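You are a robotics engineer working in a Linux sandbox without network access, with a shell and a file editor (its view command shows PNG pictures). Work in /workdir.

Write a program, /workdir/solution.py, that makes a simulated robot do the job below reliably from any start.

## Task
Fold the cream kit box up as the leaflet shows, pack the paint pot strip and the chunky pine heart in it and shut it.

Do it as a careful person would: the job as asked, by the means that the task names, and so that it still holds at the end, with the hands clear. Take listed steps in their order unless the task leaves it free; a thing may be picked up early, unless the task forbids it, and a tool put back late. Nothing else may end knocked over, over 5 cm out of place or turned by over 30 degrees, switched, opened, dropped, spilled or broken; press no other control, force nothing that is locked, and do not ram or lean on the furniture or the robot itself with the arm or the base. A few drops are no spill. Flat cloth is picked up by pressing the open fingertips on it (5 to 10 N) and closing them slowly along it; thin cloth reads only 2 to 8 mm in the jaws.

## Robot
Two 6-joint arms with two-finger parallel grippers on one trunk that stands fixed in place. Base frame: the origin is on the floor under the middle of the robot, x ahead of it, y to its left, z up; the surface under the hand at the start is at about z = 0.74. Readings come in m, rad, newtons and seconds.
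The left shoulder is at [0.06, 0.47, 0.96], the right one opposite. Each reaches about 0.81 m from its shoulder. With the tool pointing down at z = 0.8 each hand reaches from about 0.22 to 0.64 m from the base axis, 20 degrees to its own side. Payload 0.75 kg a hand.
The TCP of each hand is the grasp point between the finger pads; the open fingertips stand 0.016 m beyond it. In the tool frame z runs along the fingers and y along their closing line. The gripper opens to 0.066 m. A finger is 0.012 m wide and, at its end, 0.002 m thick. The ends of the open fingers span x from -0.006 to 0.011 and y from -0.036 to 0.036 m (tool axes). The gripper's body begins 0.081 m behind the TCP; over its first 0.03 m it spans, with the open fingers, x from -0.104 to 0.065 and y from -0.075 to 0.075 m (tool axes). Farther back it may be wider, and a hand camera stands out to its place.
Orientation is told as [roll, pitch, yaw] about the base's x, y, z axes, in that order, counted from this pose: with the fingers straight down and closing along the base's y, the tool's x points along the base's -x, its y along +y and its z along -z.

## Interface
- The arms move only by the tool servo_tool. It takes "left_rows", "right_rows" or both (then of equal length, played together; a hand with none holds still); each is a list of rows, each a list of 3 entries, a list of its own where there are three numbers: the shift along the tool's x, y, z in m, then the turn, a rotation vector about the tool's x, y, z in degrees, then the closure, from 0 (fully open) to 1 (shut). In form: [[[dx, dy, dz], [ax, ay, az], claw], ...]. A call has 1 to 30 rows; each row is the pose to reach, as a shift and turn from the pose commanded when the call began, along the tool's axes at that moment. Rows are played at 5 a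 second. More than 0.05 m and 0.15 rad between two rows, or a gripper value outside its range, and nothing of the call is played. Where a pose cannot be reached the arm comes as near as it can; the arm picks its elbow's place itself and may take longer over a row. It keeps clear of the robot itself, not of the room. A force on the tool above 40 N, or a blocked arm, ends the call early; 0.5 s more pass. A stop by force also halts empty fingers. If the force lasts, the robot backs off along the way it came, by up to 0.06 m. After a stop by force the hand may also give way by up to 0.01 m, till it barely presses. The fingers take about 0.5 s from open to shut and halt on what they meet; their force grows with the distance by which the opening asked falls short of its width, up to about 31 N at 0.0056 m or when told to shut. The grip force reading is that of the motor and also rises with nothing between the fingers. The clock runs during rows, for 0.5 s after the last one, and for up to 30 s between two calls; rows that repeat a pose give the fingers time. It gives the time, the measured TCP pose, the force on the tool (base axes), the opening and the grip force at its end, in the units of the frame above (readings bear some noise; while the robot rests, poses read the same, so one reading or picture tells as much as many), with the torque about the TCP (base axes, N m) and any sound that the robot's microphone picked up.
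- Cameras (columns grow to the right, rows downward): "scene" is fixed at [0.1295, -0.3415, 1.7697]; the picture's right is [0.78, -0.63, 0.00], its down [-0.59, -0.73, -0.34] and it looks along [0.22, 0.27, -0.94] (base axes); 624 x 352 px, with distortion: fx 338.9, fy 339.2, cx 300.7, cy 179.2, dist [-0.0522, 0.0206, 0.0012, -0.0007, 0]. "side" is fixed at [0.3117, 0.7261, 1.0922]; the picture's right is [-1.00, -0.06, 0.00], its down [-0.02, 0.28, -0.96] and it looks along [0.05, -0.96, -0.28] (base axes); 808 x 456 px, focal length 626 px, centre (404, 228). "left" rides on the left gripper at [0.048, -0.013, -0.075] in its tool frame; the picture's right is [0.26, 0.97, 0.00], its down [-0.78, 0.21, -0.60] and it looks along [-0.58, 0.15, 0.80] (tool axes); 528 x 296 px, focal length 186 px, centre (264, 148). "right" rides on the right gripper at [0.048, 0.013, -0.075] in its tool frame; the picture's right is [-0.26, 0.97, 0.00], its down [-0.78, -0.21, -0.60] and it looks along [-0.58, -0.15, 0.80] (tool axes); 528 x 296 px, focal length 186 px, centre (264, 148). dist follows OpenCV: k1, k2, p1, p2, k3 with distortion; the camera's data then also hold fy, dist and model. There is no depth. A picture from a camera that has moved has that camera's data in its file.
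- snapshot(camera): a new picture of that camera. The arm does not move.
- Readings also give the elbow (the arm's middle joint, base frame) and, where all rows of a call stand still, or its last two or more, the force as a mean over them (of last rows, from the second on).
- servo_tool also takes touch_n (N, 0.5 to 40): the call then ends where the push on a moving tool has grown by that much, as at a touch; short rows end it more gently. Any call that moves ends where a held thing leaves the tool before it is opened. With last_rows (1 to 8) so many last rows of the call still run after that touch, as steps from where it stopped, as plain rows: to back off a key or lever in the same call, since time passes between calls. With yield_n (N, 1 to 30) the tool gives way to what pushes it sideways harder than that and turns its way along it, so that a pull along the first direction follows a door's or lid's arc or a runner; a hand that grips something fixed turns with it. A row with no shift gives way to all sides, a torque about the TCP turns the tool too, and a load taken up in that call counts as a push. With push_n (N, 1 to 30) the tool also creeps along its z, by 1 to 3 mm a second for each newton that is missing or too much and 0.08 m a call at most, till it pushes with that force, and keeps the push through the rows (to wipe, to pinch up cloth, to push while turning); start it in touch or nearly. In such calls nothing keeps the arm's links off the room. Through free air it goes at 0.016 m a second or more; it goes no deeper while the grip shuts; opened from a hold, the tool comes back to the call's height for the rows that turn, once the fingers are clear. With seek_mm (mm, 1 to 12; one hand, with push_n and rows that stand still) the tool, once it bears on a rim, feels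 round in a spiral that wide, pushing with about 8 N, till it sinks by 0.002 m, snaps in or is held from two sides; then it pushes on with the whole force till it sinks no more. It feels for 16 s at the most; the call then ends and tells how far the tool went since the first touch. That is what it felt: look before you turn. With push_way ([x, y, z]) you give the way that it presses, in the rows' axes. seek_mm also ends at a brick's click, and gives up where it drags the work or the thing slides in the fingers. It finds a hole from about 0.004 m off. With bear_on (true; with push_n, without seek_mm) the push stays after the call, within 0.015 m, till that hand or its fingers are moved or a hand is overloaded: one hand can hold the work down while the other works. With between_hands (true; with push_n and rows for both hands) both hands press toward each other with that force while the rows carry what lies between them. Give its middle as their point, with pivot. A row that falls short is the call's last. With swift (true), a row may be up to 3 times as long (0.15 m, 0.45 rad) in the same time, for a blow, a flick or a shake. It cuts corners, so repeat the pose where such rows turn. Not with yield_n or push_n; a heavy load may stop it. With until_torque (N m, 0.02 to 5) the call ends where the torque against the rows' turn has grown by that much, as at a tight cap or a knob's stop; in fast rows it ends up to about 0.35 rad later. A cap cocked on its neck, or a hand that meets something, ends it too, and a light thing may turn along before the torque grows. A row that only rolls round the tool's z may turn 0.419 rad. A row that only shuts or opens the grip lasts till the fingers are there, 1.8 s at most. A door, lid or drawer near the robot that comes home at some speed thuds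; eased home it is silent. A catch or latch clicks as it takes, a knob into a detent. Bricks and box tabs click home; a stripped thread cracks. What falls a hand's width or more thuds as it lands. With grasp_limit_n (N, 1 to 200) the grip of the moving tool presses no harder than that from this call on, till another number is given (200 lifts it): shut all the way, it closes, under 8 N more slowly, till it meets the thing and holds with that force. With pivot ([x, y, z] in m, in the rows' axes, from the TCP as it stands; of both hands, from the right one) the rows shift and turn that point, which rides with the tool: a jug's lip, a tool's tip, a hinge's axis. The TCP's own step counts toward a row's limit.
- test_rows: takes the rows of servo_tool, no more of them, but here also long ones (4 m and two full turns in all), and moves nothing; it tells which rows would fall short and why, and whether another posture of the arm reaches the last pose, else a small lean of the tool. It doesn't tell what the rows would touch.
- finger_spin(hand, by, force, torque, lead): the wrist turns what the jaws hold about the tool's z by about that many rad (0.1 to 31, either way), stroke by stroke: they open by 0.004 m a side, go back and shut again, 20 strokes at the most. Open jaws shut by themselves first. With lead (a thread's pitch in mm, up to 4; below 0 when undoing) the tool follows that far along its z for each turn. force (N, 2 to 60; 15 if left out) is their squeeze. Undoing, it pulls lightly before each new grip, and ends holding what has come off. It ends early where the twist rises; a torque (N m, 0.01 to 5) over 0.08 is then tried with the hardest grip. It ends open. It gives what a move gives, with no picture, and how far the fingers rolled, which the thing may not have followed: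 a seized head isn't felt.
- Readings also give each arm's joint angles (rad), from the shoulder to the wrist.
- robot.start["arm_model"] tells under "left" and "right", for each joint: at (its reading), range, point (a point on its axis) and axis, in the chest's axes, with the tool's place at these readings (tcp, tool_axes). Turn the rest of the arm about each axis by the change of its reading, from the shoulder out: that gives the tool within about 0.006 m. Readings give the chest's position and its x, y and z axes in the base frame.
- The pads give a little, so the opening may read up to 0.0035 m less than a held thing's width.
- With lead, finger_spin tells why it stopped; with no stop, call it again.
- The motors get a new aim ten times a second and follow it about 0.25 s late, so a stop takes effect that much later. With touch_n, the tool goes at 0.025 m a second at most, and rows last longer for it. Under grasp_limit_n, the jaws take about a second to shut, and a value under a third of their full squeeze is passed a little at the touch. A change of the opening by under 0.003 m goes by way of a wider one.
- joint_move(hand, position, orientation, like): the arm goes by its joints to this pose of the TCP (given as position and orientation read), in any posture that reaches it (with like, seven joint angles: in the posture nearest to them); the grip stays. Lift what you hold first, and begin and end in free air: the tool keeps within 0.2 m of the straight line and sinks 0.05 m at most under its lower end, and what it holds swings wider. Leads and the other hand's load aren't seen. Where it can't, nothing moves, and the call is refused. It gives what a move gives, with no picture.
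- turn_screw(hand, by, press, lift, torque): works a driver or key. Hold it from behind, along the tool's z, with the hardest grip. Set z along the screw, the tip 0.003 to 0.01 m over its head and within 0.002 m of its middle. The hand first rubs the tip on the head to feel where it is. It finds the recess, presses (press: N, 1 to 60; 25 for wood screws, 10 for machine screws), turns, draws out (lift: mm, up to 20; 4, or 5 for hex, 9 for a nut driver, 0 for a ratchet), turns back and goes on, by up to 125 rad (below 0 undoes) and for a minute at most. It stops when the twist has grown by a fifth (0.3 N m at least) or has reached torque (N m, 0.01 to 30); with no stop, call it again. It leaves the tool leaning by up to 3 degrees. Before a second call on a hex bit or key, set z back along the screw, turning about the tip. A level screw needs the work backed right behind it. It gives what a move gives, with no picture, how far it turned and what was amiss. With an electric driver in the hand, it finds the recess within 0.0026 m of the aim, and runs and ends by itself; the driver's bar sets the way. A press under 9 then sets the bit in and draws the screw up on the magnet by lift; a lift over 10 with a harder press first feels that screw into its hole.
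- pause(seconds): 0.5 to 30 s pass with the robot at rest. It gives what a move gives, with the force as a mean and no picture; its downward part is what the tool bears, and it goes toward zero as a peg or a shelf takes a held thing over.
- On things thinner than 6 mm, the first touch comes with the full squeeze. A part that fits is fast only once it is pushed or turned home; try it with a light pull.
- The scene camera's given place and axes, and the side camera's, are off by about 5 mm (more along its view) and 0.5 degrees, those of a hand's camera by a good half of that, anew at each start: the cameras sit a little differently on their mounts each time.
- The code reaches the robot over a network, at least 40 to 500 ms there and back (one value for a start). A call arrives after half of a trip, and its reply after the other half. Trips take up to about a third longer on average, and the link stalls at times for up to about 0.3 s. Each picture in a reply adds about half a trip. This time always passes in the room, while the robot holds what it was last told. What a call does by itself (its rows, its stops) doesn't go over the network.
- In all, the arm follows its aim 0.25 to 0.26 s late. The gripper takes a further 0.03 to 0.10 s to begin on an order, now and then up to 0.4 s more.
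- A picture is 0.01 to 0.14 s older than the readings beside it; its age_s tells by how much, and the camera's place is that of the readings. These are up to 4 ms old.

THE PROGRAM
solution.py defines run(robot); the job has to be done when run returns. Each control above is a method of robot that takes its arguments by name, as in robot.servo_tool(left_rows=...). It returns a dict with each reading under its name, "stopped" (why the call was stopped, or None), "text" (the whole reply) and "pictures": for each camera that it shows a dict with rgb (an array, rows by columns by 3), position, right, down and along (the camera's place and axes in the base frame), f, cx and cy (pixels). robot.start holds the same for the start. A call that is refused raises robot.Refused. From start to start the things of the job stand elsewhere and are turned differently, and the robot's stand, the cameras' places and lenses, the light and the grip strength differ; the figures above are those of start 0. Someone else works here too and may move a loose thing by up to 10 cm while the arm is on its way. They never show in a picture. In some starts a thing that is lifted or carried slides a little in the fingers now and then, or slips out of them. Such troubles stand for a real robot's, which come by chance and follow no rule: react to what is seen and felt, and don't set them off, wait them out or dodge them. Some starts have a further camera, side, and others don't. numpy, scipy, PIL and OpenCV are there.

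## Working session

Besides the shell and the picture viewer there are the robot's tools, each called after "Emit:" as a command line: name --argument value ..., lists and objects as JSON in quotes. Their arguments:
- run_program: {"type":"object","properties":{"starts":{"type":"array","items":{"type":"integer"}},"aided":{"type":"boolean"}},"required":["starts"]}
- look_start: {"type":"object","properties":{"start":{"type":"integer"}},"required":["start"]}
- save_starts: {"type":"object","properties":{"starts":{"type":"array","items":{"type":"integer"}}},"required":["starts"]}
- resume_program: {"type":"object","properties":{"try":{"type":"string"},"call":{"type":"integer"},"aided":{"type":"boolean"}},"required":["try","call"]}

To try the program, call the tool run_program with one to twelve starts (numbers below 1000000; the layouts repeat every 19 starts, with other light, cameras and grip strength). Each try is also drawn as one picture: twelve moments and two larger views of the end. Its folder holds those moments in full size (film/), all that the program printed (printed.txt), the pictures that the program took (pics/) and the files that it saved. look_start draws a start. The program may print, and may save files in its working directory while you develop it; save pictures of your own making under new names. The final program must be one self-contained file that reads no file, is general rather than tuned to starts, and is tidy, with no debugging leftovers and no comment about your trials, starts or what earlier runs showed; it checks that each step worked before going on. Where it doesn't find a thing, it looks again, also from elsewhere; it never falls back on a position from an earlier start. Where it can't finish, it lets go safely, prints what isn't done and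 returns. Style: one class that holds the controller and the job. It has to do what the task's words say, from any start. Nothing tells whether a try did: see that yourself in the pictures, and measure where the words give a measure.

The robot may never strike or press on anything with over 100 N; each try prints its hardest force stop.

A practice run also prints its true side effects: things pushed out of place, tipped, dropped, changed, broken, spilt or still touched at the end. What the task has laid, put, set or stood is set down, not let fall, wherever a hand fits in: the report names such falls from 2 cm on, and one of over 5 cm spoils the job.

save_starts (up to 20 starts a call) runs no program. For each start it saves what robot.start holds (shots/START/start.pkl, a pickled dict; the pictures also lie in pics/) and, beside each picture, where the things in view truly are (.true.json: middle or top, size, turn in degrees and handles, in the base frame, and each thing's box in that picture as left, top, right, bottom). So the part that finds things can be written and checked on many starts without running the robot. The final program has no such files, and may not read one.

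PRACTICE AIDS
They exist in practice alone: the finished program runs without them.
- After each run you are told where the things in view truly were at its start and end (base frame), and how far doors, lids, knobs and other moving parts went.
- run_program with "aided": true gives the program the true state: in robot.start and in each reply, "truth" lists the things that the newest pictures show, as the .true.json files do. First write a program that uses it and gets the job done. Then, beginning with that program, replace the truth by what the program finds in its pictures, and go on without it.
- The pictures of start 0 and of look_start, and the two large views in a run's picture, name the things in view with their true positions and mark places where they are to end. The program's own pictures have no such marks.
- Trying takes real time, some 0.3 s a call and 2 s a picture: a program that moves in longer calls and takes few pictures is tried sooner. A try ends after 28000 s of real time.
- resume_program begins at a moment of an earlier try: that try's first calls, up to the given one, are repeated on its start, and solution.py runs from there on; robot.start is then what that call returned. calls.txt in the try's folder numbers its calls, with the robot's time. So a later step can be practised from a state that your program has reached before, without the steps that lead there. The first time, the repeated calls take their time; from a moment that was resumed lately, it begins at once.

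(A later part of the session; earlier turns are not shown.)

Emit:
run_program --starts '[120,113,134,41,54,112,137,138,139,144,150,151]' --aided true

```text
start 120: the program ran to its end; ended at 1154 s after 610 calls; force stops 0; side effects: none; picture: runs/100_start120/film.png
truly, at the start (base frame, m): cream kit box middle [0.414, -0.297, 0.741], turned 161.0 degrees; paint pot strip middle [0.465, 0.059, 0.752], turned -176.0 degrees; cream kit box inside top [0.414, -0.298, 0.742], turned 161.0 degrees; chunky pine heart middle [0.332, 0.068, 0.75], turned 47.0 degrees; cream kit box right side middle [0.317, -0.264, 0.741], turned to -0.0 degrees (shut 90.0, open 0.0); cream kit box right back ear middle [0.283, -0.365, 0.741], turned to 0.0 degrees (shut 90.0, open 0.0); cream kit box back wall middle [0.38, -0.398, 0.741], turned to -0.0 degrees (shut 90.0, open 0.0); cream kit box right front ear middle [0.351, -0.163, 0.741], turned to -0.0 degrees (shut 90.0, open 0.0); cream kit box front wall middle [0.448, -0.195, 0.741], turned to -0.0 degrees (shut 90.0, open 0.0); cream kit box left side middle [0.511, -0.329, 0.741], turned to -0.0 degrees (shut 90.0, open 0.0); cream kit box wall top middle [0.457, -0.167, 0.741], turned to -0.0 degrees (shut 90.0, open 0.0); cream kit box left back ear middle [0.477, -0.43, 0.741], turned to 0.0 degrees (shut 90.0, open 0.0); cream kit box right lid wing middle [0.258, -0.469, 0.741], turned to 0.0 degrees (shut 90.0, open 0.0); cream kit box inner wall middle [0.466, -0.14, 0.741], turned to -0.0 degrees (shut 90.0, open 0.0); cream kit box lid middle [0.347, -0.495, 0.741], turned to 0.0 degrees (shut 90.0, open 0.0); cream kit box left front ear middle [0.545, -0.228, 0.741], turned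 to -0.0 degrees (shut 90.0, open 0.0)
truly, at the end (base frame, m): cream kit box middle [0.345, -0.029, 0.741], turned 177.0 degrees; paint pot strip middle [0.344, -0.056, 0.754], turned -3.0 degrees; cream kit box inside top [0.345, -0.03, 0.742], turned 177.0 degrees; chunky pine heart middle [0.336, -0.003, 0.752], turned -137.0 degrees; cream kit box back wall middle [0.341, -0.11, 0.768], turned to 87.7 degrees (shut 90.0, open 0.0); cream kit box left back ear middle [0.389, -0.108, 0.768], turned to 89.5 degrees (shut 90.0, open 0.0); cream kit box wall top middle [0.348, 0.049, 0.794], turned to 93.5 degrees (shut 90.0, open 0.0); blue sock middle [0.599, 0.29, 0.744], its own corners (two of the hem, then the upper outer ends) [[0.458, 0.327, 0.745], [0.591, 0.224, 0.745], [0.751, 0.297, 0.746], [0.724, 0.347, 0.747]], the middle of its top edge [0.571, 0.295, 0.741], 100% lying open; cream kit box right front ear middle [0.302, 0.051, 0.767], turned to 89.6 degrees (shut 90.0, open 0.0); cream kit box front wall middle [0.348, 0.052, 0.768], turned to 89.5 degrees (shut 90.0, open 0.0); cream kit box inner wall middle [0.348, 0.046, 0.767], turned to 85.8 degrees (shut 90.0, open 0.0); cream kit box lid flap middle [0.348, 0.042, 0.77], turned to 86.7 degrees (shut 90.0, open 0.0); cream kit box lid middle [0.344, -0.035, 0.793], turned to 93.1 degrees (shut 90.0, open 0.0); cream kit box left front ear middle [0.395, 0.047, 0.768], turned to 89.6 degrees (shut 90.0, open 0.0); cream kit box right lid wing middle [0.272, -0.028, 0.772], turned to 89.5 degrees (shut 90.0, open 0.0); blue sock middle [0.599, 0.195, 0.744], its own corners (two of the hem, then the upper outer ends) [[0.458, 0.232, 0.745], [0.591, 0.129, 0.745], [0.751, 0.202, 0.746], [0.724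, 0.252, 0.747]], the middle of its top edge [0.571, 0.2, 0.741], 100% lying open
truly, parts that move: cream kit box right side turns from 90 (shut) to 0 (open) degrees: -0 at the start, -0 to 152.2 on the way, 90.9 at the end; cream kit box right back ear turns from 90 (shut) to 0 (open) degrees: 0 at the start, -45.2 to 162.4 on the way, 89.5 at the end; cream kit box back wall turns from 90 (shut) to 0 (open) degrees: -0 at the start, -6 to 87.7 on the way, 87.7 at the end; cream kit box right front ear turns from 90 (shut) to 0 (open) degrees: -0 at the start, -45.2 to 163.1 on the way, 89.6 at the end; cream kit box front wall turns from 90 (shut) to 0 (open) degrees: -0 at the start, -0.4 to 90.5 on the way, 89.5 at the end; cream kit box left side turns from 90 (shut) to 0 (open) degrees: -0 at the start, -0 to 151.2 on the way, 89.7 at the end; cream kit box wall top turns from 90 (shut) to 0 (open) degrees: -0 at the start, -0.8 to 95.8 on the way, 93.5 at the end; cream kit box left back ear turns from 90 (shut) to 0 (open) degrees: 0 at the start, -40 to 163.3 on the way, 89.5 at the end

start 113: the program ran to its end; ended at 1243 s after 643 calls; force stops 0; side effects: none; picture: runs/100_start113/film.png
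truly, at the start (base frame, m): cream kit box middle [0.36, -0.172, 0.741], turned 164.0 degrees; paint pot strip middle [0.356, 0.31, 0.752], turned -130.0 degrees; cream kit box inside top [0.359, -0.173, 0.742], turned 164.0 degrees; chunky pine heart middle [0.413, 0.193, 0.75], turned -155.0 degrees; cream kit box left side middle [0.459, -0.2, 0.741], turned to -0.0 degrees (shut 90.0, open 0.0); cream kit box front wall middle [0.388, -0.069, 0.741], turned to -0.0 degrees (shut 90.0, open 0.0); cream kit box left front ear middle [0.487, -0.096, 0.741], turned to -0.0 degrees (shut 90.0, open 0.0); cream kit box back wall middle [0.331, -0.275, 0.741], turned to -0.0 degrees (shut 90.0, open 0.0); cream kit box wall top middle [0.396, -0.041, 0.741], turned to -0.0 degrees (shut 90.0, open 0.0); cream kit box right side middle [0.261, -0.145, 0.741], turned to -0.0 degrees (shut 90.0, open 0.0); cream kit box left back ear middle [0.43, -0.302, 0.741], turned to 0.0 degrees (shut 90.0, open 0.0); cream kit box inner wall middle [0.404, -0.013, 0.741], turned to -0.0 degrees (shut 90.0, open 0.0); cream kit box right front ear middle [0.29, -0.042, 0.741], turned to -0.0 degrees (shut 90.0, open 0.0); cream kit box right back ear middle [0.233, -0.247, 0.741], turned to 0.0 degrees (shut 90.0, open 0.0); kit box leaflet middle [0.651, -0.178, 0.873], turned -91.0 degrees; cream kit box lid middle [0.304, -0.374, 0.741], turned to 0.0 degrees (shut 90.0, open 0.0)
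truly, at the end (base frame, m): cream kit box middle [0.356, -0.025, 0.741], turned 178.0 degrees; paint pot strip middle [0.355, -0.053, 0.754], turned 175.0 degrees; cream kit box inside top [0.356, -0.027, 0.742], turned 178.0 degrees; chunky pine heart middle [0.348, 0.001, 0.752], turned -136.0 degrees; cream kit box back wall middle [0.354, -0.107, 0.768], turned to 87.7 degrees (shut 90.0, open 0.0); cream kit box right back ear middle [0.306, -0.102, 0.767], turned to 89.5 degrees (shut 90.0, open 0.0); cream kit box left back ear middle [0.402, -0.105, 0.768], turned to 89.5 degrees (shut 90.0, open 0.0); blue sock middle [0.599, 0.44, 0.744], its own corners (two of the hem, then the upper outer ends) [[0.458, 0.477, 0.745], [0.591, 0.374, 0.745], [0.751, 0.447, 0.746], [0.724, 0.497, 0.747]], the middle of its top edge [0.571, 0.445, 0.741], 100% lying open; blue sock middle [0.599, 0.345, 0.744], its own corners (two of the hem, then the upper outer ends) [[0.458, 0.382, 0.745], [0.591, 0.279, 0.745], [0.751, 0.352, 0.746], [0.724, 0.402, 0.747]], the middle of its top edge [0.571, 0.35, 0.741], 100% lying open; cream kit box wall top middle [0.359, 0.053, 0.794], turned to 92.7 degrees (shut 90.0, open 0.0); cream kit box right front ear middle [0.312, 0.054, 0.767], turned to 89.6 degrees (shut 90.0, open 0.0); cream kit box front wall middle [0.359, 0.055, 0.768], turned to 89.5 degrees (shut 90.0, open 0.0); cream kit box inner wall middle [0.358, 0.049, 0.768], turned to 86.5 degrees (shut 90.0, open 0.0); cream kit box lid flap middle [0.358, 0.045, 0.768], turned to 86.0 degrees (shut 90.0, open 0.0); cream kit box left front ear middle [0.406, 0.051, 0.768], turned to 89.6 degrees (shut 90.0, open 0.0); cream kit box lid middle [0.356, -0.032, 0.792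], turned to 93.9 degrees (shut 90.0, open 0.0)
truly, parts that move: cream kit box left side turns from 90 (shut) to 0 (open) degrees: -0 at the start, -0 to 149.5 on the way, 89.6 at the end; cream kit box front wall turns from 90 (shut) to 0 (open) degrees: -0 at the start, -0.2 to 90.5 on the way, 89.5 at the end; cream kit box left front ear turns from 90 (shut) to 0 (open) degrees: -0 at the start, -32 to 160.1 on the way, 89.6 at the end; cream kit box back wall turns from 90 (shut) to 0 (open) degrees: -0 at the start, -6.1 to 89.5 on the way, 87.7 at the end; cream kit box wall top turns from 90 (shut) to 0 (open) degrees: -0 at the start, -0.4 to 95.5 on the way, 92.7 at the end; cream kit box right side turns from 90 (shut) to 0 (open) degrees: -0 at the start, -0 to 151.2 on the way, 90 at the end; cream kit box left back ear turns from 90 (shut) to 0 (open) degrees: 0 at the start, -31.9 to 163.3 on the way, 89.5 at the end; cream kit box inner wall turns from 90 (shut) to 0 (open) degrees: -0 at the start, -0.1 to 140.6 on the way, 86.5 at the end

start 134: the program ran to its end; ended at 1292 s after 676 calls; force stops 0; side effects: none; picture: runs/100_start134/film.png
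truly, at the start (base frame, m): cream kit box middle [0.461, -0.173, 0.741], turned 147.0 degrees; paint pot strip middle [0.435, 0.224, 0.752], turned -66.0 degrees; cream kit box inside top [0.46, -0.175, 0.742], turned 147.0 degrees; chunky pine heart middle [0.452, 0.081, 0.75], turned -28.0 degrees; cream kit box back wall middle [0.403, -0.263, 0.741], turned to -0.0 degrees (shut 90.0, open 0.0); cream kit box right back ear middle [0.318, -0.207, 0.741], turned to 0.0 degrees (shut 90.0, open 0.0); cream kit box lid middle [0.348, -0.35, 0.741], turned to 0.0 degrees (shut 90.0, open 0.0); cream kit box left back ear middle [0.49, -0.318, 0.741], turned to 0.0 degrees (shut 90.0, open 0.0); cream kit box right side middle [0.375, -0.118, 0.741], turned to -0.0 degrees (shut 90.0, open 0.0); cream kit box right lid wing middle [0.268, -0.302, 0.741], turned to 0.0 degrees (shut 90.0, open 0.0); cream kit box left side middle [0.547, -0.229, 0.741], turned to -0.0 degrees (shut 90.0, open 0.0); cream kit box left lid wing middle [0.424, -0.403, 0.741], turned to 0.0 degrees (shut 90.0, open 0.0); cream kit box lid flap middle [0.295, -0.432, 0.741], turned to 0.0 degrees (shut 90.0, open 0.0); cream kit box front wall middle [0.519, -0.083, 0.741], turned to -0.0 degrees (shut 90.0, open 0.0); cream kit box right front ear middle [0.433, -0.028, 0.741], turned to -0.0 degrees (shut 90.0, open 0.0); cream kit box left front ear middle [0.605, -0.139, 0.741], turned to -0.0 degrees (shut 90.0, open 0.0)
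truly, at the end (base frame, m): cream kit box middle [0.344, -0.02, 0.741], turned 177.0 degrees; paint pot strip middle [0.34, -0.047, 0.754], turned 178.0 degrees; cream kit box inside top [0.344, -0.021, 0.742], turned 177.0 degrees; chunky pine heart middle [0.352, 0.008, 0.752], turned 44.0 degrees; cream kit box back wall middle [0.34, -0.102, 0.768], turned to 87.8 degrees (shut 90.0, open 0.0); cream kit box right back ear middle [0.293, -0.095, 0.767], turned to 89.5 degrees (shut 90.0, open 0.0); cream kit box left back ear middle [0.388, -0.101, 0.768], turned to 89.5 degrees (shut 90.0, open 0.0); cream kit box wall top middle [0.349, 0.058, 0.794], turned to 93.1 degrees (shut 90.0, open 0.0); cream kit box right front ear middle [0.302, 0.06, 0.767], turned to 89.6 degrees (shut 90.0, open 0.0); cream kit box front wall middle [0.349, 0.061, 0.768], turned to 89.5 degrees (shut 90.0, open 0.0); cream kit box inner wall middle [0.348, 0.055, 0.768], turned to 86.1 degrees (shut 90.0, open 0.0); cream kit box lid flap middle [0.348, 0.051, 0.767], turned to 85.8 degrees (shut 90.0, open 0.0); cream kit box left front ear middle [0.396, 0.055, 0.768], turned to 89.6 degrees (shut 90.0, open 0.0); cream kit box lid middle [0.344, -0.026, 0.791], turned to 94.0 degrees (shut 90.0, open 0.0); blue sock middle [0.649, 0.39, 0.744], its own corners (two of the hem, then the upper outer ends) [[0.508, 0.427, 0.745], [0.641, 0.324, 0.745], [0.801, 0.397, 0.746], [0.774, 0.447, 0.747]], the middle of its top edge [0.621, 0.395, 0.741], 100% lying open; cream kit box right side middle [0.269, -0.016, 0.768], turned to 91.3 degrees (shut 90.0, open 0.0)
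truly, parts that move: cream kit box back wall turns from 90 (shut) to 0 (open) degrees: -0 at the start, -5.8 to 87.8 on the way, 87.8 at the end; cream kit box right back ear turns from 90 (shut) to 0 (open) degrees: 0 at the start, -49.7 to 162 on the way, 89.5 at the end; cream kit box lid turns from 90 (shut) to 0 (open) degrees: 0 at the start, -1 to 105.8 on the way, 94 at the end; cream kit box left back ear turns from 90 (shut) to 0 (open) degrees: 0 at the start, -23.9 to 162 on the way, 89.5 at the end; cream kit box right side turns from 90 (shut) to 0 (open) degrees: -0 at the start, -0 to 153.5 on the way, 91.3 at the end; cream kit box right lid wing turns from 90 (shut) to 0 (open) degrees: 0 at the start, -0.5 to 155.3 on the way, 90.2 at the end; cream kit box left side turns from 90 (shut) to 0 (open) degrees: -0 at the start, -0 to 148.6 on the way, 89.6 at the end; cream kit box left lid wing turns from 90 (shut) to 0 (open) degrees: 0 at the start, 0 to 156.4 on the way, 89.9 at the end

start 41: the program ran to its end; ended at 1555 s after 687 calls; force stops 0; side effects: none; picture: runs/100_start41/film.png
truly, at the start (base frame, m): cream kit box middle [0.311, -0.225, 0.741], turned 156.0 degrees; paint pot strip middle [0.315, 0.099, 0.752], turned -149.0 degrees; cream kit box inside top [0.31, -0.227, 0.742], turned 156.0 degrees; chunky pine heart middle [0.576, -0.069, 0.75], turned -84.0 degrees; cream kit box left back ear middle [0.361, -0.364, 0.741], turned to 0.0 degrees (shut 90.0, open 0.0); kit box leaflet middle [0.643, -0.439, 0.873], turned -72.0 degrees; cream kit box left side middle [0.404, -0.267, 0.741], turned to -0.0 degrees (shut 90.0, open 0.0); cream kit box left lid wing middle [0.309, -0.458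, 0.741], turned to 0.0 degrees (shut 90.0, open 0.0); cream kit box back wall middle [0.267, -0.323, 0.741], turned to -0.0 degrees (shut 90.0, open 0.0); cream kit box left front ear middle [0.448, -0.169, 0.741], turned to -0.0 degrees (shut 90.0, open 0.0); cream kit box lid middle [0.226, -0.417, 0.741], turned to 0.0 degrees (shut 90.0, open 0.0); cream kit box right front ear middle [0.26, -0.086, 0.741], turned to -0.0 degrees (shut 90.0, open 0.0); cream kit box inner wall middle [0.377, -0.075, 0.741], turned to -0.0 degrees (shut 90.0, open 0.0); cream kit box wall top middle [0.366, -0.101, 0.741], turned to -0.0 degrees (shut 90.0, open 0.0); cream kit box front wall middle [0.354, -0.127, 0.741], turned to -0.0 degrees (shut 90.0, open 0.0); cream kit box right back ear middle [0.174, -0.281, 0.741], turned to 0.0 degrees (shut 90.0, open 0.0)
truly, at the end (base frame, m): cream kit box middle [0.347, -0.014, 0.741], turned 179.0 degrees; paint pot strip middle [0.348, -0.044, 0.754], turned 176.0 degrees; cream kit box inside top [0.347, -0.015, 0.742], turned 179.0 degrees; chunky pine heart middle [0.352, 0.003, 0.752], turned 135.0 degrees; kit box leaflet middle [0.644, -0.439, 0.873], turned -73.0 degrees; cream kit box back wall middle [0.346, -0.095, 0.768], turned to 87.7 degrees (shut 90.0, open 0.0); cream kit box right back ear middle [0.299, -0.091, 0.768], turned to 89.6 degrees (shut 90.0, open 0.0); cream kit box wall top middle [0.348, 0.064, 0.794], turned to 84.4 degrees (shut 90.0, open 0.0); blue sock middle [0.549, 0.24, 0.744], its own corners (two of the hem, then the upper outer ends) [[0.408, 0.277, 0.745], [0.541, 0.174, 0.745], [0.701, 0.247, 0.746], [0.674, 0.297, 0.747]], the middle of its top edge [0.521, 0.245, 0.741], 100%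 lying open; cream kit box left back ear middle [0.394, -0.092, 0.768], turned to 89.6 degrees (shut 90.0, open 0.0); cream kit box right front ear middle [0.301, 0.065, 0.768], turned to 89.6 degrees (shut 90.0, open 0.0); cream kit box front wall middle [0.348, 0.067, 0.768], turned to 89.5 degrees (shut 90.0, open 0.0); cream kit box inner wall middle [0.348, 0.061, 0.768], turned to 94.8 degrees (shut 90.0, open 0.0); cream kit box lid flap middle [0.348, 0.057, 0.769], turned to 86.5 degrees (shut 90.0, open 0.0); cream kit box left front ear middle [0.395, 0.064, 0.768], turned to 89.6 degrees (shut 90.0, open 0.0); cream kit box lid middle [0.347, -0.02, 0.792], turned to 93.4 degrees (shut 90.0, open 0.0)
truly, parts that move: cream kit box left back ear turns from 90 (shut) to 0 (open) degrees: 0 at the start, -28.7 to 166.2 on the way, 89.6 at the end; cream kit box left side turns from 90 (shut) to 0 (open) degrees: -0 at the start, -0 to 150.1 on the way, 89.4 at the end; cream kit box left lid wing turns from 90 (shut) to 0 (open) degrees: 0 at the start, 0 to 156 on the way, 89.9 at the end; cream kit box back wall turns from 90 (shut) to 0 (open) degrees: -0 at the start, -3 to 87.9 on the way, 87.7 at the end; cream kit box left front ear turns from 90 (shut) to 0 (open) degrees: -0 at the start, -28.7 to 161.5 on the way, 89.6 at the end; cream kit box lid turns from 90 (shut) to 0 (open) degrees: 0 at the start, -0.4 to 103.4 on the way, 93.4 at the end; cream kit box right front ear turns from 90 (shut) to 0 (open) degrees: -0 at the start, -22 to 161.2 on the way, 89.6 at the end; cream kit box inner wall turns from 90 (shut) to 0 (open) degrees: -0 at the start, -0.1 to 145.4 on the way, 94.8 at the end

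start 54: the program ran to its end; ended at 1111 s after 607 calls; force stops 0; side effects: none; picture: runs/100_start54/film.png
truly, at the start (base frame, m): cream kit box middle [0.297, -0.129, 0.741], turned 171.0 degrees; paint pot strip middle [0.574, 0.194, 0.752], turned 130.0 degrees; cream kit box inside top [0.297, -0.131, 0.742], turned 171.0 degrees; chunky pine heart middle [0.32, 0.178, 0.75], turned -36.0 degrees; cream kit box inner wall middle [0.323, 0.034, 0.741], turned to -0.0 degrees (shut 90.0, open 0.0); cream kit box wall top middle [0.318, 0.005, 0.741], turned to -0.0 degrees (shut 90.0, open 0.0); cream kit box left side middle [0.399, -0.145, 0.741], turned to -0.0 degrees (shut 90.0, open 0.0); cream kit box front wall middle [0.314, -0.024, 0.741], turned to -0.0 degrees (shut 90.0, open 0.0); cream kit box left front ear middle [0.415, -0.039, 0.741], turned to -0.0 degrees (shut 90.0, open 0.0); cream kit box back wall middle [0.281, -0.235, 0.741], turned to -0.0 degrees (shut 90.0, open 0.0); cream kit box left back ear middle [0.382, -0.25, 0.741], turned to 0.0 degrees (shut 90.0, open 0.0); cream kit box right side middle [0.196, -0.114, 0.741], turned to -0.0 degrees (shut 90.0, open 0.0); cream kit box right front ear middle [0.213, -0.008, 0.741], turned to -0.0 degrees (shut 90.0, open 0.0); cream kit box right back ear middle [0.18, -0.219, 0.741], turned to 0.0 degrees (shut 90.0, open 0.0); cream kit box lid middle [0.265, -0.336, 0.741], turned to 0.0 degrees (shut 90.0, open 0.0); cream kit box left lid wing middle [0.357, -0.354, 0.741], turned to 0.0 degrees (shut 90.0, open 0.0)
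truly, at the end (base frame, m): cream kit box middle [0.355, -0.014, 0.741], turned 177.0 degrees; paint pot strip middle [0.352, -0.045, 0.754], turned 178.0 degrees; cream kit box inside top [0.355, -0.015, 0.742], turned 177.0 degrees; chunky pine heart middle [0.347, 0.004, 0.752], turned -134.0 degrees; blue sock middle [0.549, 0.395, 0.744], its own corners (two of the hem, then the upper outer ends) [[0.408, 0.433, 0.745], [0.541, 0.33, 0.745], [0.701, 0.402, 0.746], [0.674, 0.453, 0.747]], the middle of its top edge [0.521, 0.4, 0.741], 100% lying open; blue sock middle [0.549, 0.49, 0.744], its own corners (two of the hem, then the upper outer ends) [[0.408, 0.528, 0.745], [0.541, 0.425, 0.745], [0.701, 0.497, 0.746], [0.674, 0.548, 0.747]], the middle of its top edge [0.52, 0.495, 0.741], 100% lying open; cream kit box back wall middle [0.351, -0.096, 0.768], turned to 87.8 degrees (shut 90.0, open 0.0); tea towel middle [0.557, -0.55, 0.761], its own corners [[0.671, -0.461, 0.754], [0.668, -0.547, 0.75], [0.461, -0.642, 0.741], [0.588, -0.509, 0.786]], 21% lying open; cream kit box left back ear middle [0.399, -0.094, 0.768], turned to 89.5 degrees (shut 90.0, open 0.0); cream kit box wall top middle [0.359, 0.064, 0.794], turned to 92.5 degrees (shut 90.0, open 0.0); cream kit box front wall middle [0.359, 0.067, 0.768], turned to 89.5 degrees (shut 90.0, open 0.0); cream kit box inner wall middle [0.359, 0.061, 0.768], turned to 86.7 degrees (shut 90.0, open 0.0); cream kit box lid flap middle [0.359, 0.057, 0.766], turned to 85.5 degrees (shut 90.0, open 0.0); cream kit box left front ear middle [0.406, 0.061, 0.768], turned to 89.6 degrees (shut 90.0, open 0.0); cream kit box lid middle [0.355, -0.02, 0.791], turned to 94.3 degrees (shut 90.0, open 0.0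); cream kit box right side middle [0.279, -0.01, 0.768], turned to 89.6 degrees (shut 90.0, open 0.0)
truly, parts that move: cream kit box inner wall turns from 90 (shut) to 0 (open) degrees: -0 at the start, -0.1 to 149.1 on the way, 86.7 at the end; cream kit box wall top turns from 90 (shut) to 0 (open) degrees: -0 at the start, -0.6 to 94.9 on the way, 92.5 at the end; cream kit box left side turns from 90 (shut) to 0 (open) degrees: -0 at the start, -0 to 148.9 on the way, 89.6 at the end; cream kit box front wall turns from 90 (shut) to 0 (open) degrees: -0 at the start, -1.3 to 90.5 on the way, 89.5 at the end; cream kit box left front ear turns from 90 (shut) to 0 (open) degrees: -0 at the start, -24.3 to 160.5 on the way, 89.6 at the end; cream kit box back wall turns from 90 (shut) to 0 (open) degrees: -0 at the start, -2.7 to 89.8 on the way, 87.8 at the end; cream kit box left back ear turns from 90 (shut) to 0 (open) degrees: 0 at the start, -24.6 to 164.5 on the way, 89.5 at the end; cream kit box right side turns from 90 (shut) to 0 (open) degrees: -0 at the start, -0 to 152.5 on the way, 89.6 at the end

start 112: the program ran to its end; ended at 1417 s after 658 calls; force stops 0; side effects: none; picture: runs/100_start112/film.png
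truly, at the start (base frame, m): cream kit box middle [0.37, -0.332, 0.741], turned -166.0 degrees; paint pot strip middle [0.339, 0.101, 0.752], turned -161.0 degrees; cream kit box inside top [0.37, -0.334, 0.742], turned -166.0 degrees; chunky pine heart middle [0.369, 0.026, 0.75], turned 178.0 degrees; cream kit box right side middle [0.27, -0.357, 0.741], turned to -0.0 degrees (shut 90.0, open 0.0); cream kit box inner wall middle [0.331, -0.172, 0.741], turned to -0.0 degrees (shut 90.0, open 0.0); cream kit box front wall middle [0.344, -0.228, 0.741], turned to -0.0 degrees (shut 90.0, open 0.0); cream kit box right front ear middle [0.245, -0.253, 0.741], turned to -0.0 degrees (shut 90.0, open 0.0); cream kit box wall top middle [0.337, -0.2, 0.741], turned to -0.0 degrees (shut 90.0, open 0.0); cream kit box back wall middle [0.395, -0.436, 0.741], turned to -0.0 degrees (shut 90.0, open 0.0); cream kit box left side middle [0.469, -0.308, 0.741], turned to -0.0 degrees (shut 90.0, open 0.0); cream kit box right back ear middle [0.295, -0.46, 0.741], turned to 0.0 degrees (shut 90.0, open 0.0); cream kit box left front ear middle [0.444, -0.204, 0.741], turned to -0.0 degrees (shut 90.0, open 0.0); cream kit box left back ear middle [0.494, -0.411, 0.741], turned to 0.0 degrees (shut 90.0, open 0.0); cream kit box lid middle [0.419, -0.536, 0.741], turned to 0.0 degrees (shut 90.0, open 0.0); cream kit box right lid wing middle [0.33, -0.561, 0.741], turned to 0.0 degrees (shut 90.0, open 0.0)
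truly, at the end (base frame, m): cream kit box middle [0.354, -0.028, 0.741], turned 177.0 degrees; paint pot strip middle [0.347, -0.055, 0.754], turned -3.0 degrees; cream kit box inside top [0.354, -0.03, 0.742], turned 177.0 degrees; chunky pine heart middle [0.345, -0.003, 0.752], turned -138.0 degrees; cream kit box back wall middle [0.35, -0.11, 0.768], turned to 87.7 degrees (shut 90.0, open 0.0); cream kit box right back ear middle [0.302, -0.104, 0.768], turned to 89.5 degrees (shut 90.0, open 0.0); cream kit box left back ear middle [0.397, -0.109, 0.768], turned to 89.5 degrees (shut 90.0, open 0.0); cream kit box wall top middle [0.358, 0.05, 0.794], turned to 92.3 degrees (shut 90.0, open 0.0); blue sock middle [0.599, 0.29, 0.744], its own corners (two of the hem, then the upper outer ends) [[0.458, 0.327, 0.745], [0.591, 0.224, 0.745], [0.751, 0.297, 0.746], [0.724, 0.347, 0.747]], the middle of its top edge [0.571, 0.295, 0.741], 100% lying open; cream kit box front wall middle [0.358, 0.053, 0.768], turned to 89.5 degrees (shut 90.0, open 0.0); cream kit box lid middle [0.353, -0.035, 0.793], turned to 92.8 degrees (shut 90.0, open 0.0); cream kit box inner wall middle [0.358, 0.046, 0.768], turned to 86.9 degrees (shut 90.0, open 0.0); cream kit box lid flap middle [0.357, 0.042, 0.77], turned to 87.0 degrees (shut 90.0, open 0.0); cream kit box left front ear middle [0.405, 0.047, 0.768], turned to 89.6 degrees (shut 90.0, open 0.0); cream kit box right lid wing middle [0.282, -0.028, 0.773], turned to 90.7 degrees (shut 90.0, open 0.0); kit box leaflet middle [0.681, -0.234, 0.873], turned -85.0 degrees
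truly, parts that move: cream kit box right side turns from 90 (shut) to 0 (open) degrees: -0 at the start, -0 to 148.7 on the way, 89.5 at the end; cream kit box inner wall turns from 90 (shut) to 0 (open) degrees: -0 at the start, -0.1 to 150.6 on the way, 86.9 at the end; cream kit box front wall turns from 90 (shut) to 0 (open) degrees: -0 at the start, -0.2 to 90.5 on the way, 89.5 at the end; cream kit box right front ear turns from 90 (shut) to 0 (open) degrees: -0 at the start, -29.4 to 162.1 on the way, 89.6 at the end; cream kit box wall top turns from 90 (shut) to 0 (open) degrees: -0 at the start, -0.5 to 94.9 on the way, 92.3 at the end; cream kit box back wall turns from 90 (shut) to 0 (open) degrees: -0 at the start, -2.2 to 87.7 on the way, 87.7 at the end; cream kit box left side turns from 90 (shut) to 0 (open) degrees: -0 at the start, -0 to 149.7 on the way, 89.6 at the end; cream kit box right back ear turns from 90 (shut) to 0 (open) degrees: 0 at the start, -29.4 to 162.3 on the way, 89.5 at the end

start 137: the program ran to its end; ended at 1373 s after 684 calls; force stops 0; side effects: none; picture: runs/100_start137/film.png
truly, at the start (base frame, m): cream kit box middle [0.368, -0.189, 0.741], turned 159.0 degrees; paint pot strip middle [0.448, 0.078, 0.752], turned -110.0 degrees; cream kit box inside top [0.367, -0.19, 0.742], turned 159.0 degrees; chunky pine heart middle [0.371, 0.137, 0.75], turned -1.0 degrees; cream kit box back wall middle [0.33, -0.289, 0.741], turned to -0.0 degrees (shut 90.0, open 0.0); cream kit box right front ear middle [0.31, -0.053, 0.741], turned to -0.0 degrees (shut 90.0, open 0.0); cream kit box inner wall middle [0.427, -0.035, 0.741], turned to -0.0 degrees (shut 90.0, open 0.0);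 cream kit box right back ear middle [0.234, -0.252, 0.741], turned to 0.0 degrees (shut 90.0, open 0.0); cream kit box wall top middle [0.417, -0.062, 0.741], turned to -0.0 degrees (shut 90.0, open 0.0); cream kit box right side middle [0.272, -0.152, 0.741], turned to -0.0 degrees (shut 90.0, open 0.0); cream kit box left back ear middle [0.426, -0.325, 0.741], turned to 0.0 degrees (shut 90.0, open 0.0); cream kit box front wall middle [0.406, -0.089, 0.741], turned to -0.0 degrees (shut 90.0, open 0.0); cream kit box left side middle [0.464, -0.226, 0.741], turned to -0.0 degrees (shut 90.0, open 0.0); cream kit box lid middle [0.293, -0.385, 0.741], turned to 0.0 degrees (shut 90.0, open 0.0); cream kit box right lid wing middle [0.205, -0.355, 0.741], turned to 0.0 degrees (shut 90.0, open 0.0); cream kit box left lid wing middle [0.378, -0.421, 0.741], turned to 0.0 degrees (shut 90.0, open 0.0)
truly, at the end (base frame, m): cream kit box middle [0.344, -0.019, 0.741], turned 178.0 degrees; paint pot strip middle [0.342, -0.048, 0.754], turned -2.0 degrees; cream kit box inside top [0.344, -0.02, 0.742], turned 178.0 degrees; chunky pine heart middle [0.337, 0.004, 0.752], turned -135.0 degrees; cream kit box back wall middle [0.341, -0.1, 0.768], turned to 87.8 degrees (shut 90.0, open 0.0); cream kit box right back ear middle [0.294, -0.095, 0.767], turned to 89.5 degrees (shut 90.0, open 0.0); cream kit box left back ear middle [0.389, -0.098, 0.768], turned to 89.5 degrees (shut 90.0, open 0.0); cream kit box wall top middle [0.346, 0.059, 0.794], turned to 92.3 degrees (shut 90.0, open 0.0); blue sock middle [0.599, 0.34, 0.744], its own corners (two of the hem, then the upper outer ends) [[0.458, 0.377, 0.745], [0.591, 0.274, 0.745], [0.751, 0.347, 0.746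], [0.724, 0.397, 0.747]], the middle of its top edge [0.571, 0.345, 0.741], 100% lying open; cream kit box right front ear middle [0.3, 0.06, 0.767], turned to 89.6 degrees (shut 90.0, open 0.0); cream kit box front wall middle [0.346, 0.062, 0.768], turned to 89.5 degrees (shut 90.0, open 0.0); cream kit box inner wall middle [0.346, 0.056, 0.768], turned to 86.9 degrees (shut 90.0, open 0.0); cream kit box lid flap middle [0.346, 0.052, 0.766], turned to 85.5 degrees (shut 90.0, open 0.0); cream kit box left front ear middle [0.393, 0.058, 0.768], turned to 89.6 degrees (shut 90.0, open 0.0); cream kit box lid middle [0.344, -0.025, 0.791], turned to 94.3 degrees (shut 90.0, open 0.0); blue sock middle [0.599, 0.245, 0.744], its own corners (two of the hem, then the upper outer ends) [[0.458, 0.282, 0.745], [0.591, 0.179, 0.745], [0.751, 0.252, 0.746], [0.724, 0.302, 0.747]], the middle of its top edge [0.571, 0.25, 0.741], 100% lying open
truly, parts that move: cream kit box back wall turns from 90 (shut) to 0 (open) degrees: -0 at the start, -4.3 to 87.8 on the way, 87.8 at the end; cream kit box right front ear turns from 90 (shut) to 0 (open) degrees: -0 at the start, -50.1 to 162.1 on the way, 89.6 at the end; cream kit box inner wall turns from 90 (shut) to 0 (open) degrees: -0 at the start, -0.1 to 145.9 on the way, 86.9 at the end; cream kit box right back ear turns from 90 (shut) to 0 (open) degrees: 0 at the start, -50.1 to 161.5 on the way, 89.5 at the end; cream kit box wall top turns from 90 (shut) to 0 (open) degrees: -0 at the start, -0.8 to 95.6 on the way, 92.3 at the end; cream kit box right side turns from 90 (shut) to 0 (open) degrees: -0 at the start, -0 to 153.5 on the way, 91.3 at the end; cream kit box left back ear turns from 90 (shut) to 0 (open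) degrees: 0 at the start, -26.6 to 163 on the way, 89.5 at the end; cream kit box front wall turns from 90 (shut) to 0 (open) degrees: -0 at the start, -0.2 to 90.5 on the way, 89.5 at the end

start 138: the program ran to its end; ended at 1107 s after 617 calls; force stops 0; side effects: none; picture: runs/100_start138/film.png
truly, at the start (base frame, m): cream kit box middle [0.429, -0.069, 0.741], turned 171.0 degrees; paint pot strip middle [0.433, 0.204, 0.752], turned -4.0 degrees; cream kit box inside top [0.428, -0.07, 0.742], turned 171.0 degrees; chunky pine heart middle [0.299, 0.145, 0.75], turned -172.0 degrees; cream kit box inner wall middle [0.454, 0.094, 0.741], turned to -0.0 degrees (shut 90.0, open 0.0); cream kit box right front ear middle [0.344, 0.053, 0.741], turned to -0.0 degrees (shut 90.0, open 0.0); cream kit box wall top middle [0.45, 0.066, 0.741], turned to -0.0 degrees (shut 90.0, open 0.0); cream kit box front wall middle [0.445, 0.037, 0.741], turned to -0.0 degrees (shut 90.0, open 0.0); cream kit box right back ear middle [0.311, -0.158, 0.741], turned to 0.0 degrees (shut 90.0, open 0.0); cream kit box right side middle [0.327, -0.053, 0.741], turned to -0.0 degrees (shut 90.0, open 0.0); cream kit box back wall middle [0.412, -0.175, 0.741], turned to -0.0 degrees (shut 90.0, open 0.0); cream kit box right lid wing middle [0.304, -0.265, 0.741], turned to 0.0 degrees (shut 90.0, open 0.0); cream kit box lid middle [0.396, -0.276, 0.741], turned to 0.0 degrees (shut 90.0, open 0.0); cream kit box left front ear middle [0.546, 0.021, 0.741], turned to -0.0 degrees (shut 90.0, open 0.0); cream kit box left back ear middle [0.513, -0.19, 0.741], turned to 0.0 degrees (shut 90.0, open 0.0); cream kit box left side middle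 [0.53, -0.085, 0.741], turned to -0.0 degrees (shut 90.0, open 0.0)
truly, at the end (base frame, m): cream kit box middle [0.354, -0.019, 0.741], turned 178.0 degrees; paint pot strip middle [0.35, -0.049, 0.754], turned -2.0 degrees; cream kit box inside top [0.353, -0.021, 0.742], turned 178.0 degrees; chunky pine heart middle [0.345, 0.001, 0.752], turned -137.0 degrees; cream kit box back wall middle [0.351, -0.101, 0.768], turned to 87.8 degrees (shut 90.0, open 0.0); cream kit box right back ear middle [0.304, -0.096, 0.768], turned to 89.5 degrees (shut 90.0, open 0.0); cream kit box left back ear middle [0.399, -0.099, 0.768], turned to 89.5 degrees (shut 90.0, open 0.0); cream kit box wall top middle [0.356, 0.059, 0.794], turned to 92.4 degrees (shut 90.0, open 0.0); cream kit box right front ear middle [0.309, 0.06, 0.768], turned to 89.6 degrees (shut 90.0, open 0.0); cream kit box front wall middle [0.356, 0.061, 0.768], turned to 89.5 degrees (shut 90.0, open 0.0); cream kit box inner wall middle [0.356, 0.055, 0.768], turned to 86.9 degrees (shut 90.0, open 0.0); cream kit box lid flap middle [0.355, 0.051, 0.766], turned to 85.5 degrees (shut 90.0, open 0.0); cream kit box left front ear middle [0.403, 0.057, 0.768], turned to 89.6 degrees (shut 90.0, open 0.0); cream kit box lid middle [0.353, -0.026, 0.791], turned to 94.3 degrees (shut 90.0, open 0.0); blue sock middle [0.649, 0.39, 0.744], its own corners (two of the hem, then the upper outer ends) [[0.508, 0.427, 0.745], [0.641, 0.324, 0.745], [0.801, 0.397, 0.746], [0.774, 0.447, 0.747]], the middle of its top edge [0.621, 0.395, 0.741], 100% lying open; cream kit box right lid wing middle [0.281, -0.021, 0.77], turned to 89.0 degrees (shut 90.0, open 0.0)
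truly, parts that move: cream kit box inner wall turns from 90 (shut) to 0 (open) degrees: -0 at the start, -0.2 to 140.5 on the way, 86.9 at the end; cream kit box right front ear turns from 90 (shut) to 0 (open) degrees: -0 at the start, -38.7 to 162.4 on the way, 89.6 at the end; cream kit box wall top turns from 90 (shut) to 0 (open) degrees: -0 at the start, -0.3 to 94.8 on the way, 92.4 at the end; cream kit box front wall turns from 90 (shut) to 0 (open) degrees: -0 at the start, -1.6 to 90.5 on the way, 89.5 at the end; cream kit box right back ear turns from 90 (shut) to 0 (open) degrees: 0 at the start, -38.6 to 162.7 on the way, 89.5 at the end; cream kit box right side turns from 90 (shut) to 0 (open) degrees: -0 at the start, -0 to 150.7 on the way, 89.6 at the end; cream kit box back wall turns from 90 (shut) to 0 (open) degrees: -0 at the start, -4.6 to 89 on the way, 87.8 at the end; cream kit box right lid wing turns from 90 (shut) to 0 (open) degrees: 0 at the start, -0.5 to 155.9 on the way, 89 at the end

start 139: the program ran to its end; ended at 1179 s after 650 calls; force stops 0; side effects: none; picture: runs/100_start139/film.png
truly, at the start (base frame, m): cream kit box middle [0.414, -0.297, 0.741], turned 161.0 degrees; paint pot strip middle [0.465, 0.059, 0.752], turned -176.0 degrees; cream kit box inside top [0.414, -0.298, 0.742], turned 161.0 degrees; chunky pine heart middle [0.332, 0.068, 0.75], turned 47.0 degrees; cream kit box back wall middle [0.38, -0.398, 0.741], turned to -0.0 degrees (shut 90.0, open 0.0); cream kit box right side middle [0.317, -0.264, 0.741], turned to -0.0 degrees (shut 90.0, open 0.0); cream kit box right back ear middle [0.283, -0.365, 0.741], turned to 0.0 degrees (shut 90.0, open 0.0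); cream kit box left side middle [0.511, -0.329, 0.741], turned to -0.0 degrees (shut 90.0, open 0.0); cream kit box left back ear middle [0.477, -0.43, 0.741], turned to 0.0 degrees (shut 90.0, open 0.0); cream kit box front wall middle [0.448, -0.195, 0.741], turned to -0.0 degrees (shut 90.0, open 0.0); cream kit box lid middle [0.347, -0.495, 0.741], turned to 0.0 degrees (shut 90.0, open 0.0); cream kit box right front ear middle [0.351, -0.163, 0.741], turned to -0.0 degrees (shut 90.0, open 0.0); cream kit box right lid wing middle [0.258, -0.469, 0.741], turned to 0.0 degrees (shut 90.0, open 0.0); cream kit box wall top middle [0.457, -0.167, 0.741], turned to -0.0 degrees (shut 90.0, open 0.0); cream kit box left front ear middle [0.545, -0.228, 0.741], turned to -0.0 degrees (shut 90.0, open 0.0); cream kit box left lid wing middle [0.434, -0.528, 0.741], turned to 0.0 degrees (shut 90.0, open 0.0)
truly, at the end (base frame, m): cream kit box middle [0.353, -0.021, 0.741], turned 177.0 degrees; paint pot strip middle [0.348, -0.049, 0.754], turned 176.0 degrees; cream kit box inside top [0.353, -0.023, 0.742], turned 177.0 degrees; chunky pine heart middle [0.358, 0.001, 0.752], turned 132.0 degrees; cream kit box back wall middle [0.348, -0.103, 0.768], turned to 87.7 degrees (shut 90.0, open 0.0); cream kit box right back ear middle [0.301, -0.096, 0.767], turned to 89.5 degrees (shut 90.0, open 0.0); cream kit box left back ear middle [0.396, -0.102, 0.768], turned to 89.5 degrees (shut 90.0, open 0.0); cream kit box wall top middle [0.357, 0.056, 0.794], turned to 92.2 degrees (shut 90.0, open 0.0); blue sock middle [0.599, 0.29, 0.744], its own corners (two of the hem, then the upper outer ends) [[0.458, 0.327, 0.745], [0.591, 0.224, 0.745], [0.751,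 0.297, 0.746], [0.724, 0.347, 0.747]], the middle of its top edge [0.571, 0.295, 0.741], 100% lying open; cream kit box right front ear middle [0.311, 0.059, 0.767], turned to 89.6 degrees (shut 90.0, open 0.0); cream kit box front wall middle [0.357, 0.059, 0.768], turned to 89.5 degrees (shut 90.0, open 0.0); cream kit box inner wall middle [0.357, 0.053, 0.768], turned to 87.0 degrees (shut 90.0, open 0.0); cream kit box lid flap middle [0.357, 0.049, 0.77], turned to 86.7 degrees (shut 90.0, open 0.0); cream kit box left front ear middle [0.404, 0.054, 0.768], turned to 89.6 degrees (shut 90.0, open 0.0); cream kit box lid middle [0.352, -0.028, 0.793], turned to 93.2 degrees (shut 90.0, open 0.0); cream kit box right lid wing middle [0.281, -0.02, 0.772], turned to 90.4 degrees (shut 90.0, open 0.0)
truly, parts that move: cream kit box back wall turns from 90 (shut) to 0 (open) degrees: -0 at the start, -5.7 to 88.3 on the way, 87.7 at the end; cream kit box right side turns from 90 (shut) to 0 (open) degrees: -0 at the start, -0 to 152.5 on the way, 90.4 at the end; cream kit box right back ear turns from 90 (shut) to 0 (open) degrees: 0 at the start, -45.8 to 161.7 on the way, 89.5 at the end; cream kit box left side turns from 90 (shut) to 0 (open) degrees: -0 at the start, -0 to 149.6 on the way, 89.6 at the end; cream kit box left back ear turns from 90 (shut) to 0 (open) degrees: 0 at the start, -32.5 to 163.2 on the way, 89.5 at the end; cream kit box front wall turns from 90 (shut) to 0 (open) degrees: -0 at the start, -0.1 to 90.5 on the way, 89.5 at the end; cream kit box lid turns from 90 (shut) to 0 (open) degrees: 0 at the start, -0.7 to 105 on the way, 93.2 at the end; cream kit box right front ear turns from 90 (shut) to 0 (open) degrees: -0 at the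 start, -45.9 to 163.6 on the way, 89.6 at the end

start 144: the program ran to its end; ended at 1684 s after 765 calls; force stops 0; side effects: none; picture: runs/100_start144/film.png
truly, at the start (base frame, m): cream kit box middle [0.401, -0.31, 0.741], turned -149.0 degrees; paint pot strip middle [0.445, 0.194, 0.752], turned 11.0 degrees; cream kit box inside top [0.402, -0.311, 0.742], turned -149.0 degrees; chunky pine heart middle [0.421, 0.01, 0.75], turned -87.0 degrees; cream kit box right side middle [0.313, -0.362, 0.741], turned to -0.0 degrees (shut 90.0, open 0.0); cream kit box front wall middle [0.346, -0.218, 0.741], turned to -0.0 degrees (shut 90.0, open 0.0); cream kit box back wall middle [0.456, -0.402, 0.741], turned to -0.0 degrees (shut 90.0, open 0.0); cream kit box left side middle [0.489, -0.257, 0.741], turned to -0.0 degrees (shut 90.0, open 0.0); cream kit box inner wall middle [0.316, -0.168, 0.741], turned to -0.0 degrees (shut 90.0, open 0.0); cream kit box wall top middle [0.331, -0.193, 0.741], turned to -0.0 degrees (shut 90.0, open 0.0); cream kit box right front ear middle [0.258, -0.271, 0.741], turned to -0.0 degrees (shut 90.0, open 0.0); cream kit box right back ear middle [0.368, -0.454, 0.741], turned to 0.0 degrees (shut 90.0, open 0.0); cream kit box left front ear middle [0.434, -0.165, 0.741], turned to -0.0 degrees (shut 90.0, open 0.0); cream kit box left back ear middle [0.543, -0.349, 0.741], turned to 0.0 degrees (shut 90.0, open 0.0); cream kit box lid middle [0.508, -0.49, 0.741], turned to 0.0 degrees (shut 90.0, open 0.0); cream kit box right lid wing middle [0.431, -0.54, 0.741], turned to 0.0 degrees (shut 90.0, open 0.0)
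truly, at the end (base frame, m): cream kit box middle [0.348, -0.022, 0.741], turned 179.0 degrees; paint pot strip middle [0.241, 0.263, 0.752], turned 90.0 degrees; cream kit box inside top [0.348, -0.023, 0.742], turned 179.0 degrees; chunky pine heart middle [0.363, 0.313, 0.75], turned -131.0 degrees; cream kit box lid flap middle [0.344, -0.253, 0.883], turned to 58.5 degrees (shut 90.0, open 0.0); cream kit box front wall middle [0.349, 0.059, 0.768], turned to 89.5 degrees (shut 90.0, open 0.0); cream kit box wall top middle [0.349, 0.056, 0.794], turned to 93.8 degrees (shut 90.0, open 0.0); cream kit box inner wall middle [0.349, 0.053, 0.767], turned to 85.5 degrees (shut 90.0, open 0.0); cream kit box left front ear middle [0.396, 0.055, 0.768], turned to 89.6 degrees (shut 90.0, open 0.0); cream kit box right lid wing middle [0.273, -0.193, 0.824], turned to 90.6 degrees (shut 90.0, open 0.0); cream kit box lid middle [0.345, -0.206, 0.807], turned to 35.2 degrees (shut 90.0, open 0.0); cream kit box right side middle [0.272, -0.021, 0.768], turned to 91.3 degrees (shut 90.0, open 0.0); cream kit box left lid wing middle [0.417, -0.195, 0.823], turned to 92.4 degrees (shut 90.0, open 0.0); cream kit box left side middle [0.424, -0.023, 0.768], turned to 89.7 degrees (shut 90.0, open 0.0); cream kit box right back ear middle [0.3, -0.099, 0.767], turned to 90.6 degrees (shut 90.0, open 0.0); cream kit box back wall middle [0.346, -0.128, 0.746], turned to 11.3 degrees (shut 90.0, open 0.0)
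truly, parts that move: cream kit box right side turns from 90 (shut) to 0 (open) degrees: -0 at the start, -0 to 154.3 on the way, 91.3 at the end; cream kit box front wall turns from 90 (shut) to 0 (open) degrees: -0 at the start, -0.7 to 90.6 on the way, 89.5 at the end; cream kit box back wall turns from 90 (shut) to 0 (open) degrees: -0 at the start, -5.2 to 76.2 on the way, 11.3 at the end; cream kit box left side turns from 90 (shut) to 0 (open) degrees: -0 at the start, -0 to 150.7 on the way, 89.7 at the end; cream kit box inner wall turns from 90 (shut) to 0 (open) degrees: -0 at the start, -0.1 to 145.1 on the way, 85.5 at the end; cream kit box wall top turns from 90 (shut) to 0 (open) degrees: -0 at the start, -0.6 to 95.7 on the way, 93.8 at the end; cream kit box right front ear turns from 90 (shut) to 0 (open) degrees: -0 at the start, -52.9 to 161.7 on the way, 89.6 at the end; cream kit box right back ear turns from 90 (shut) to 0 (open) degrees: 0 at the start, -52.8 to 162.7 on the way, 90.6 at the end

start 150: the program ran to its end; ended at 1190 s after 643 calls; force stops 0; side effects: none; picture: runs/100_start150/film.png
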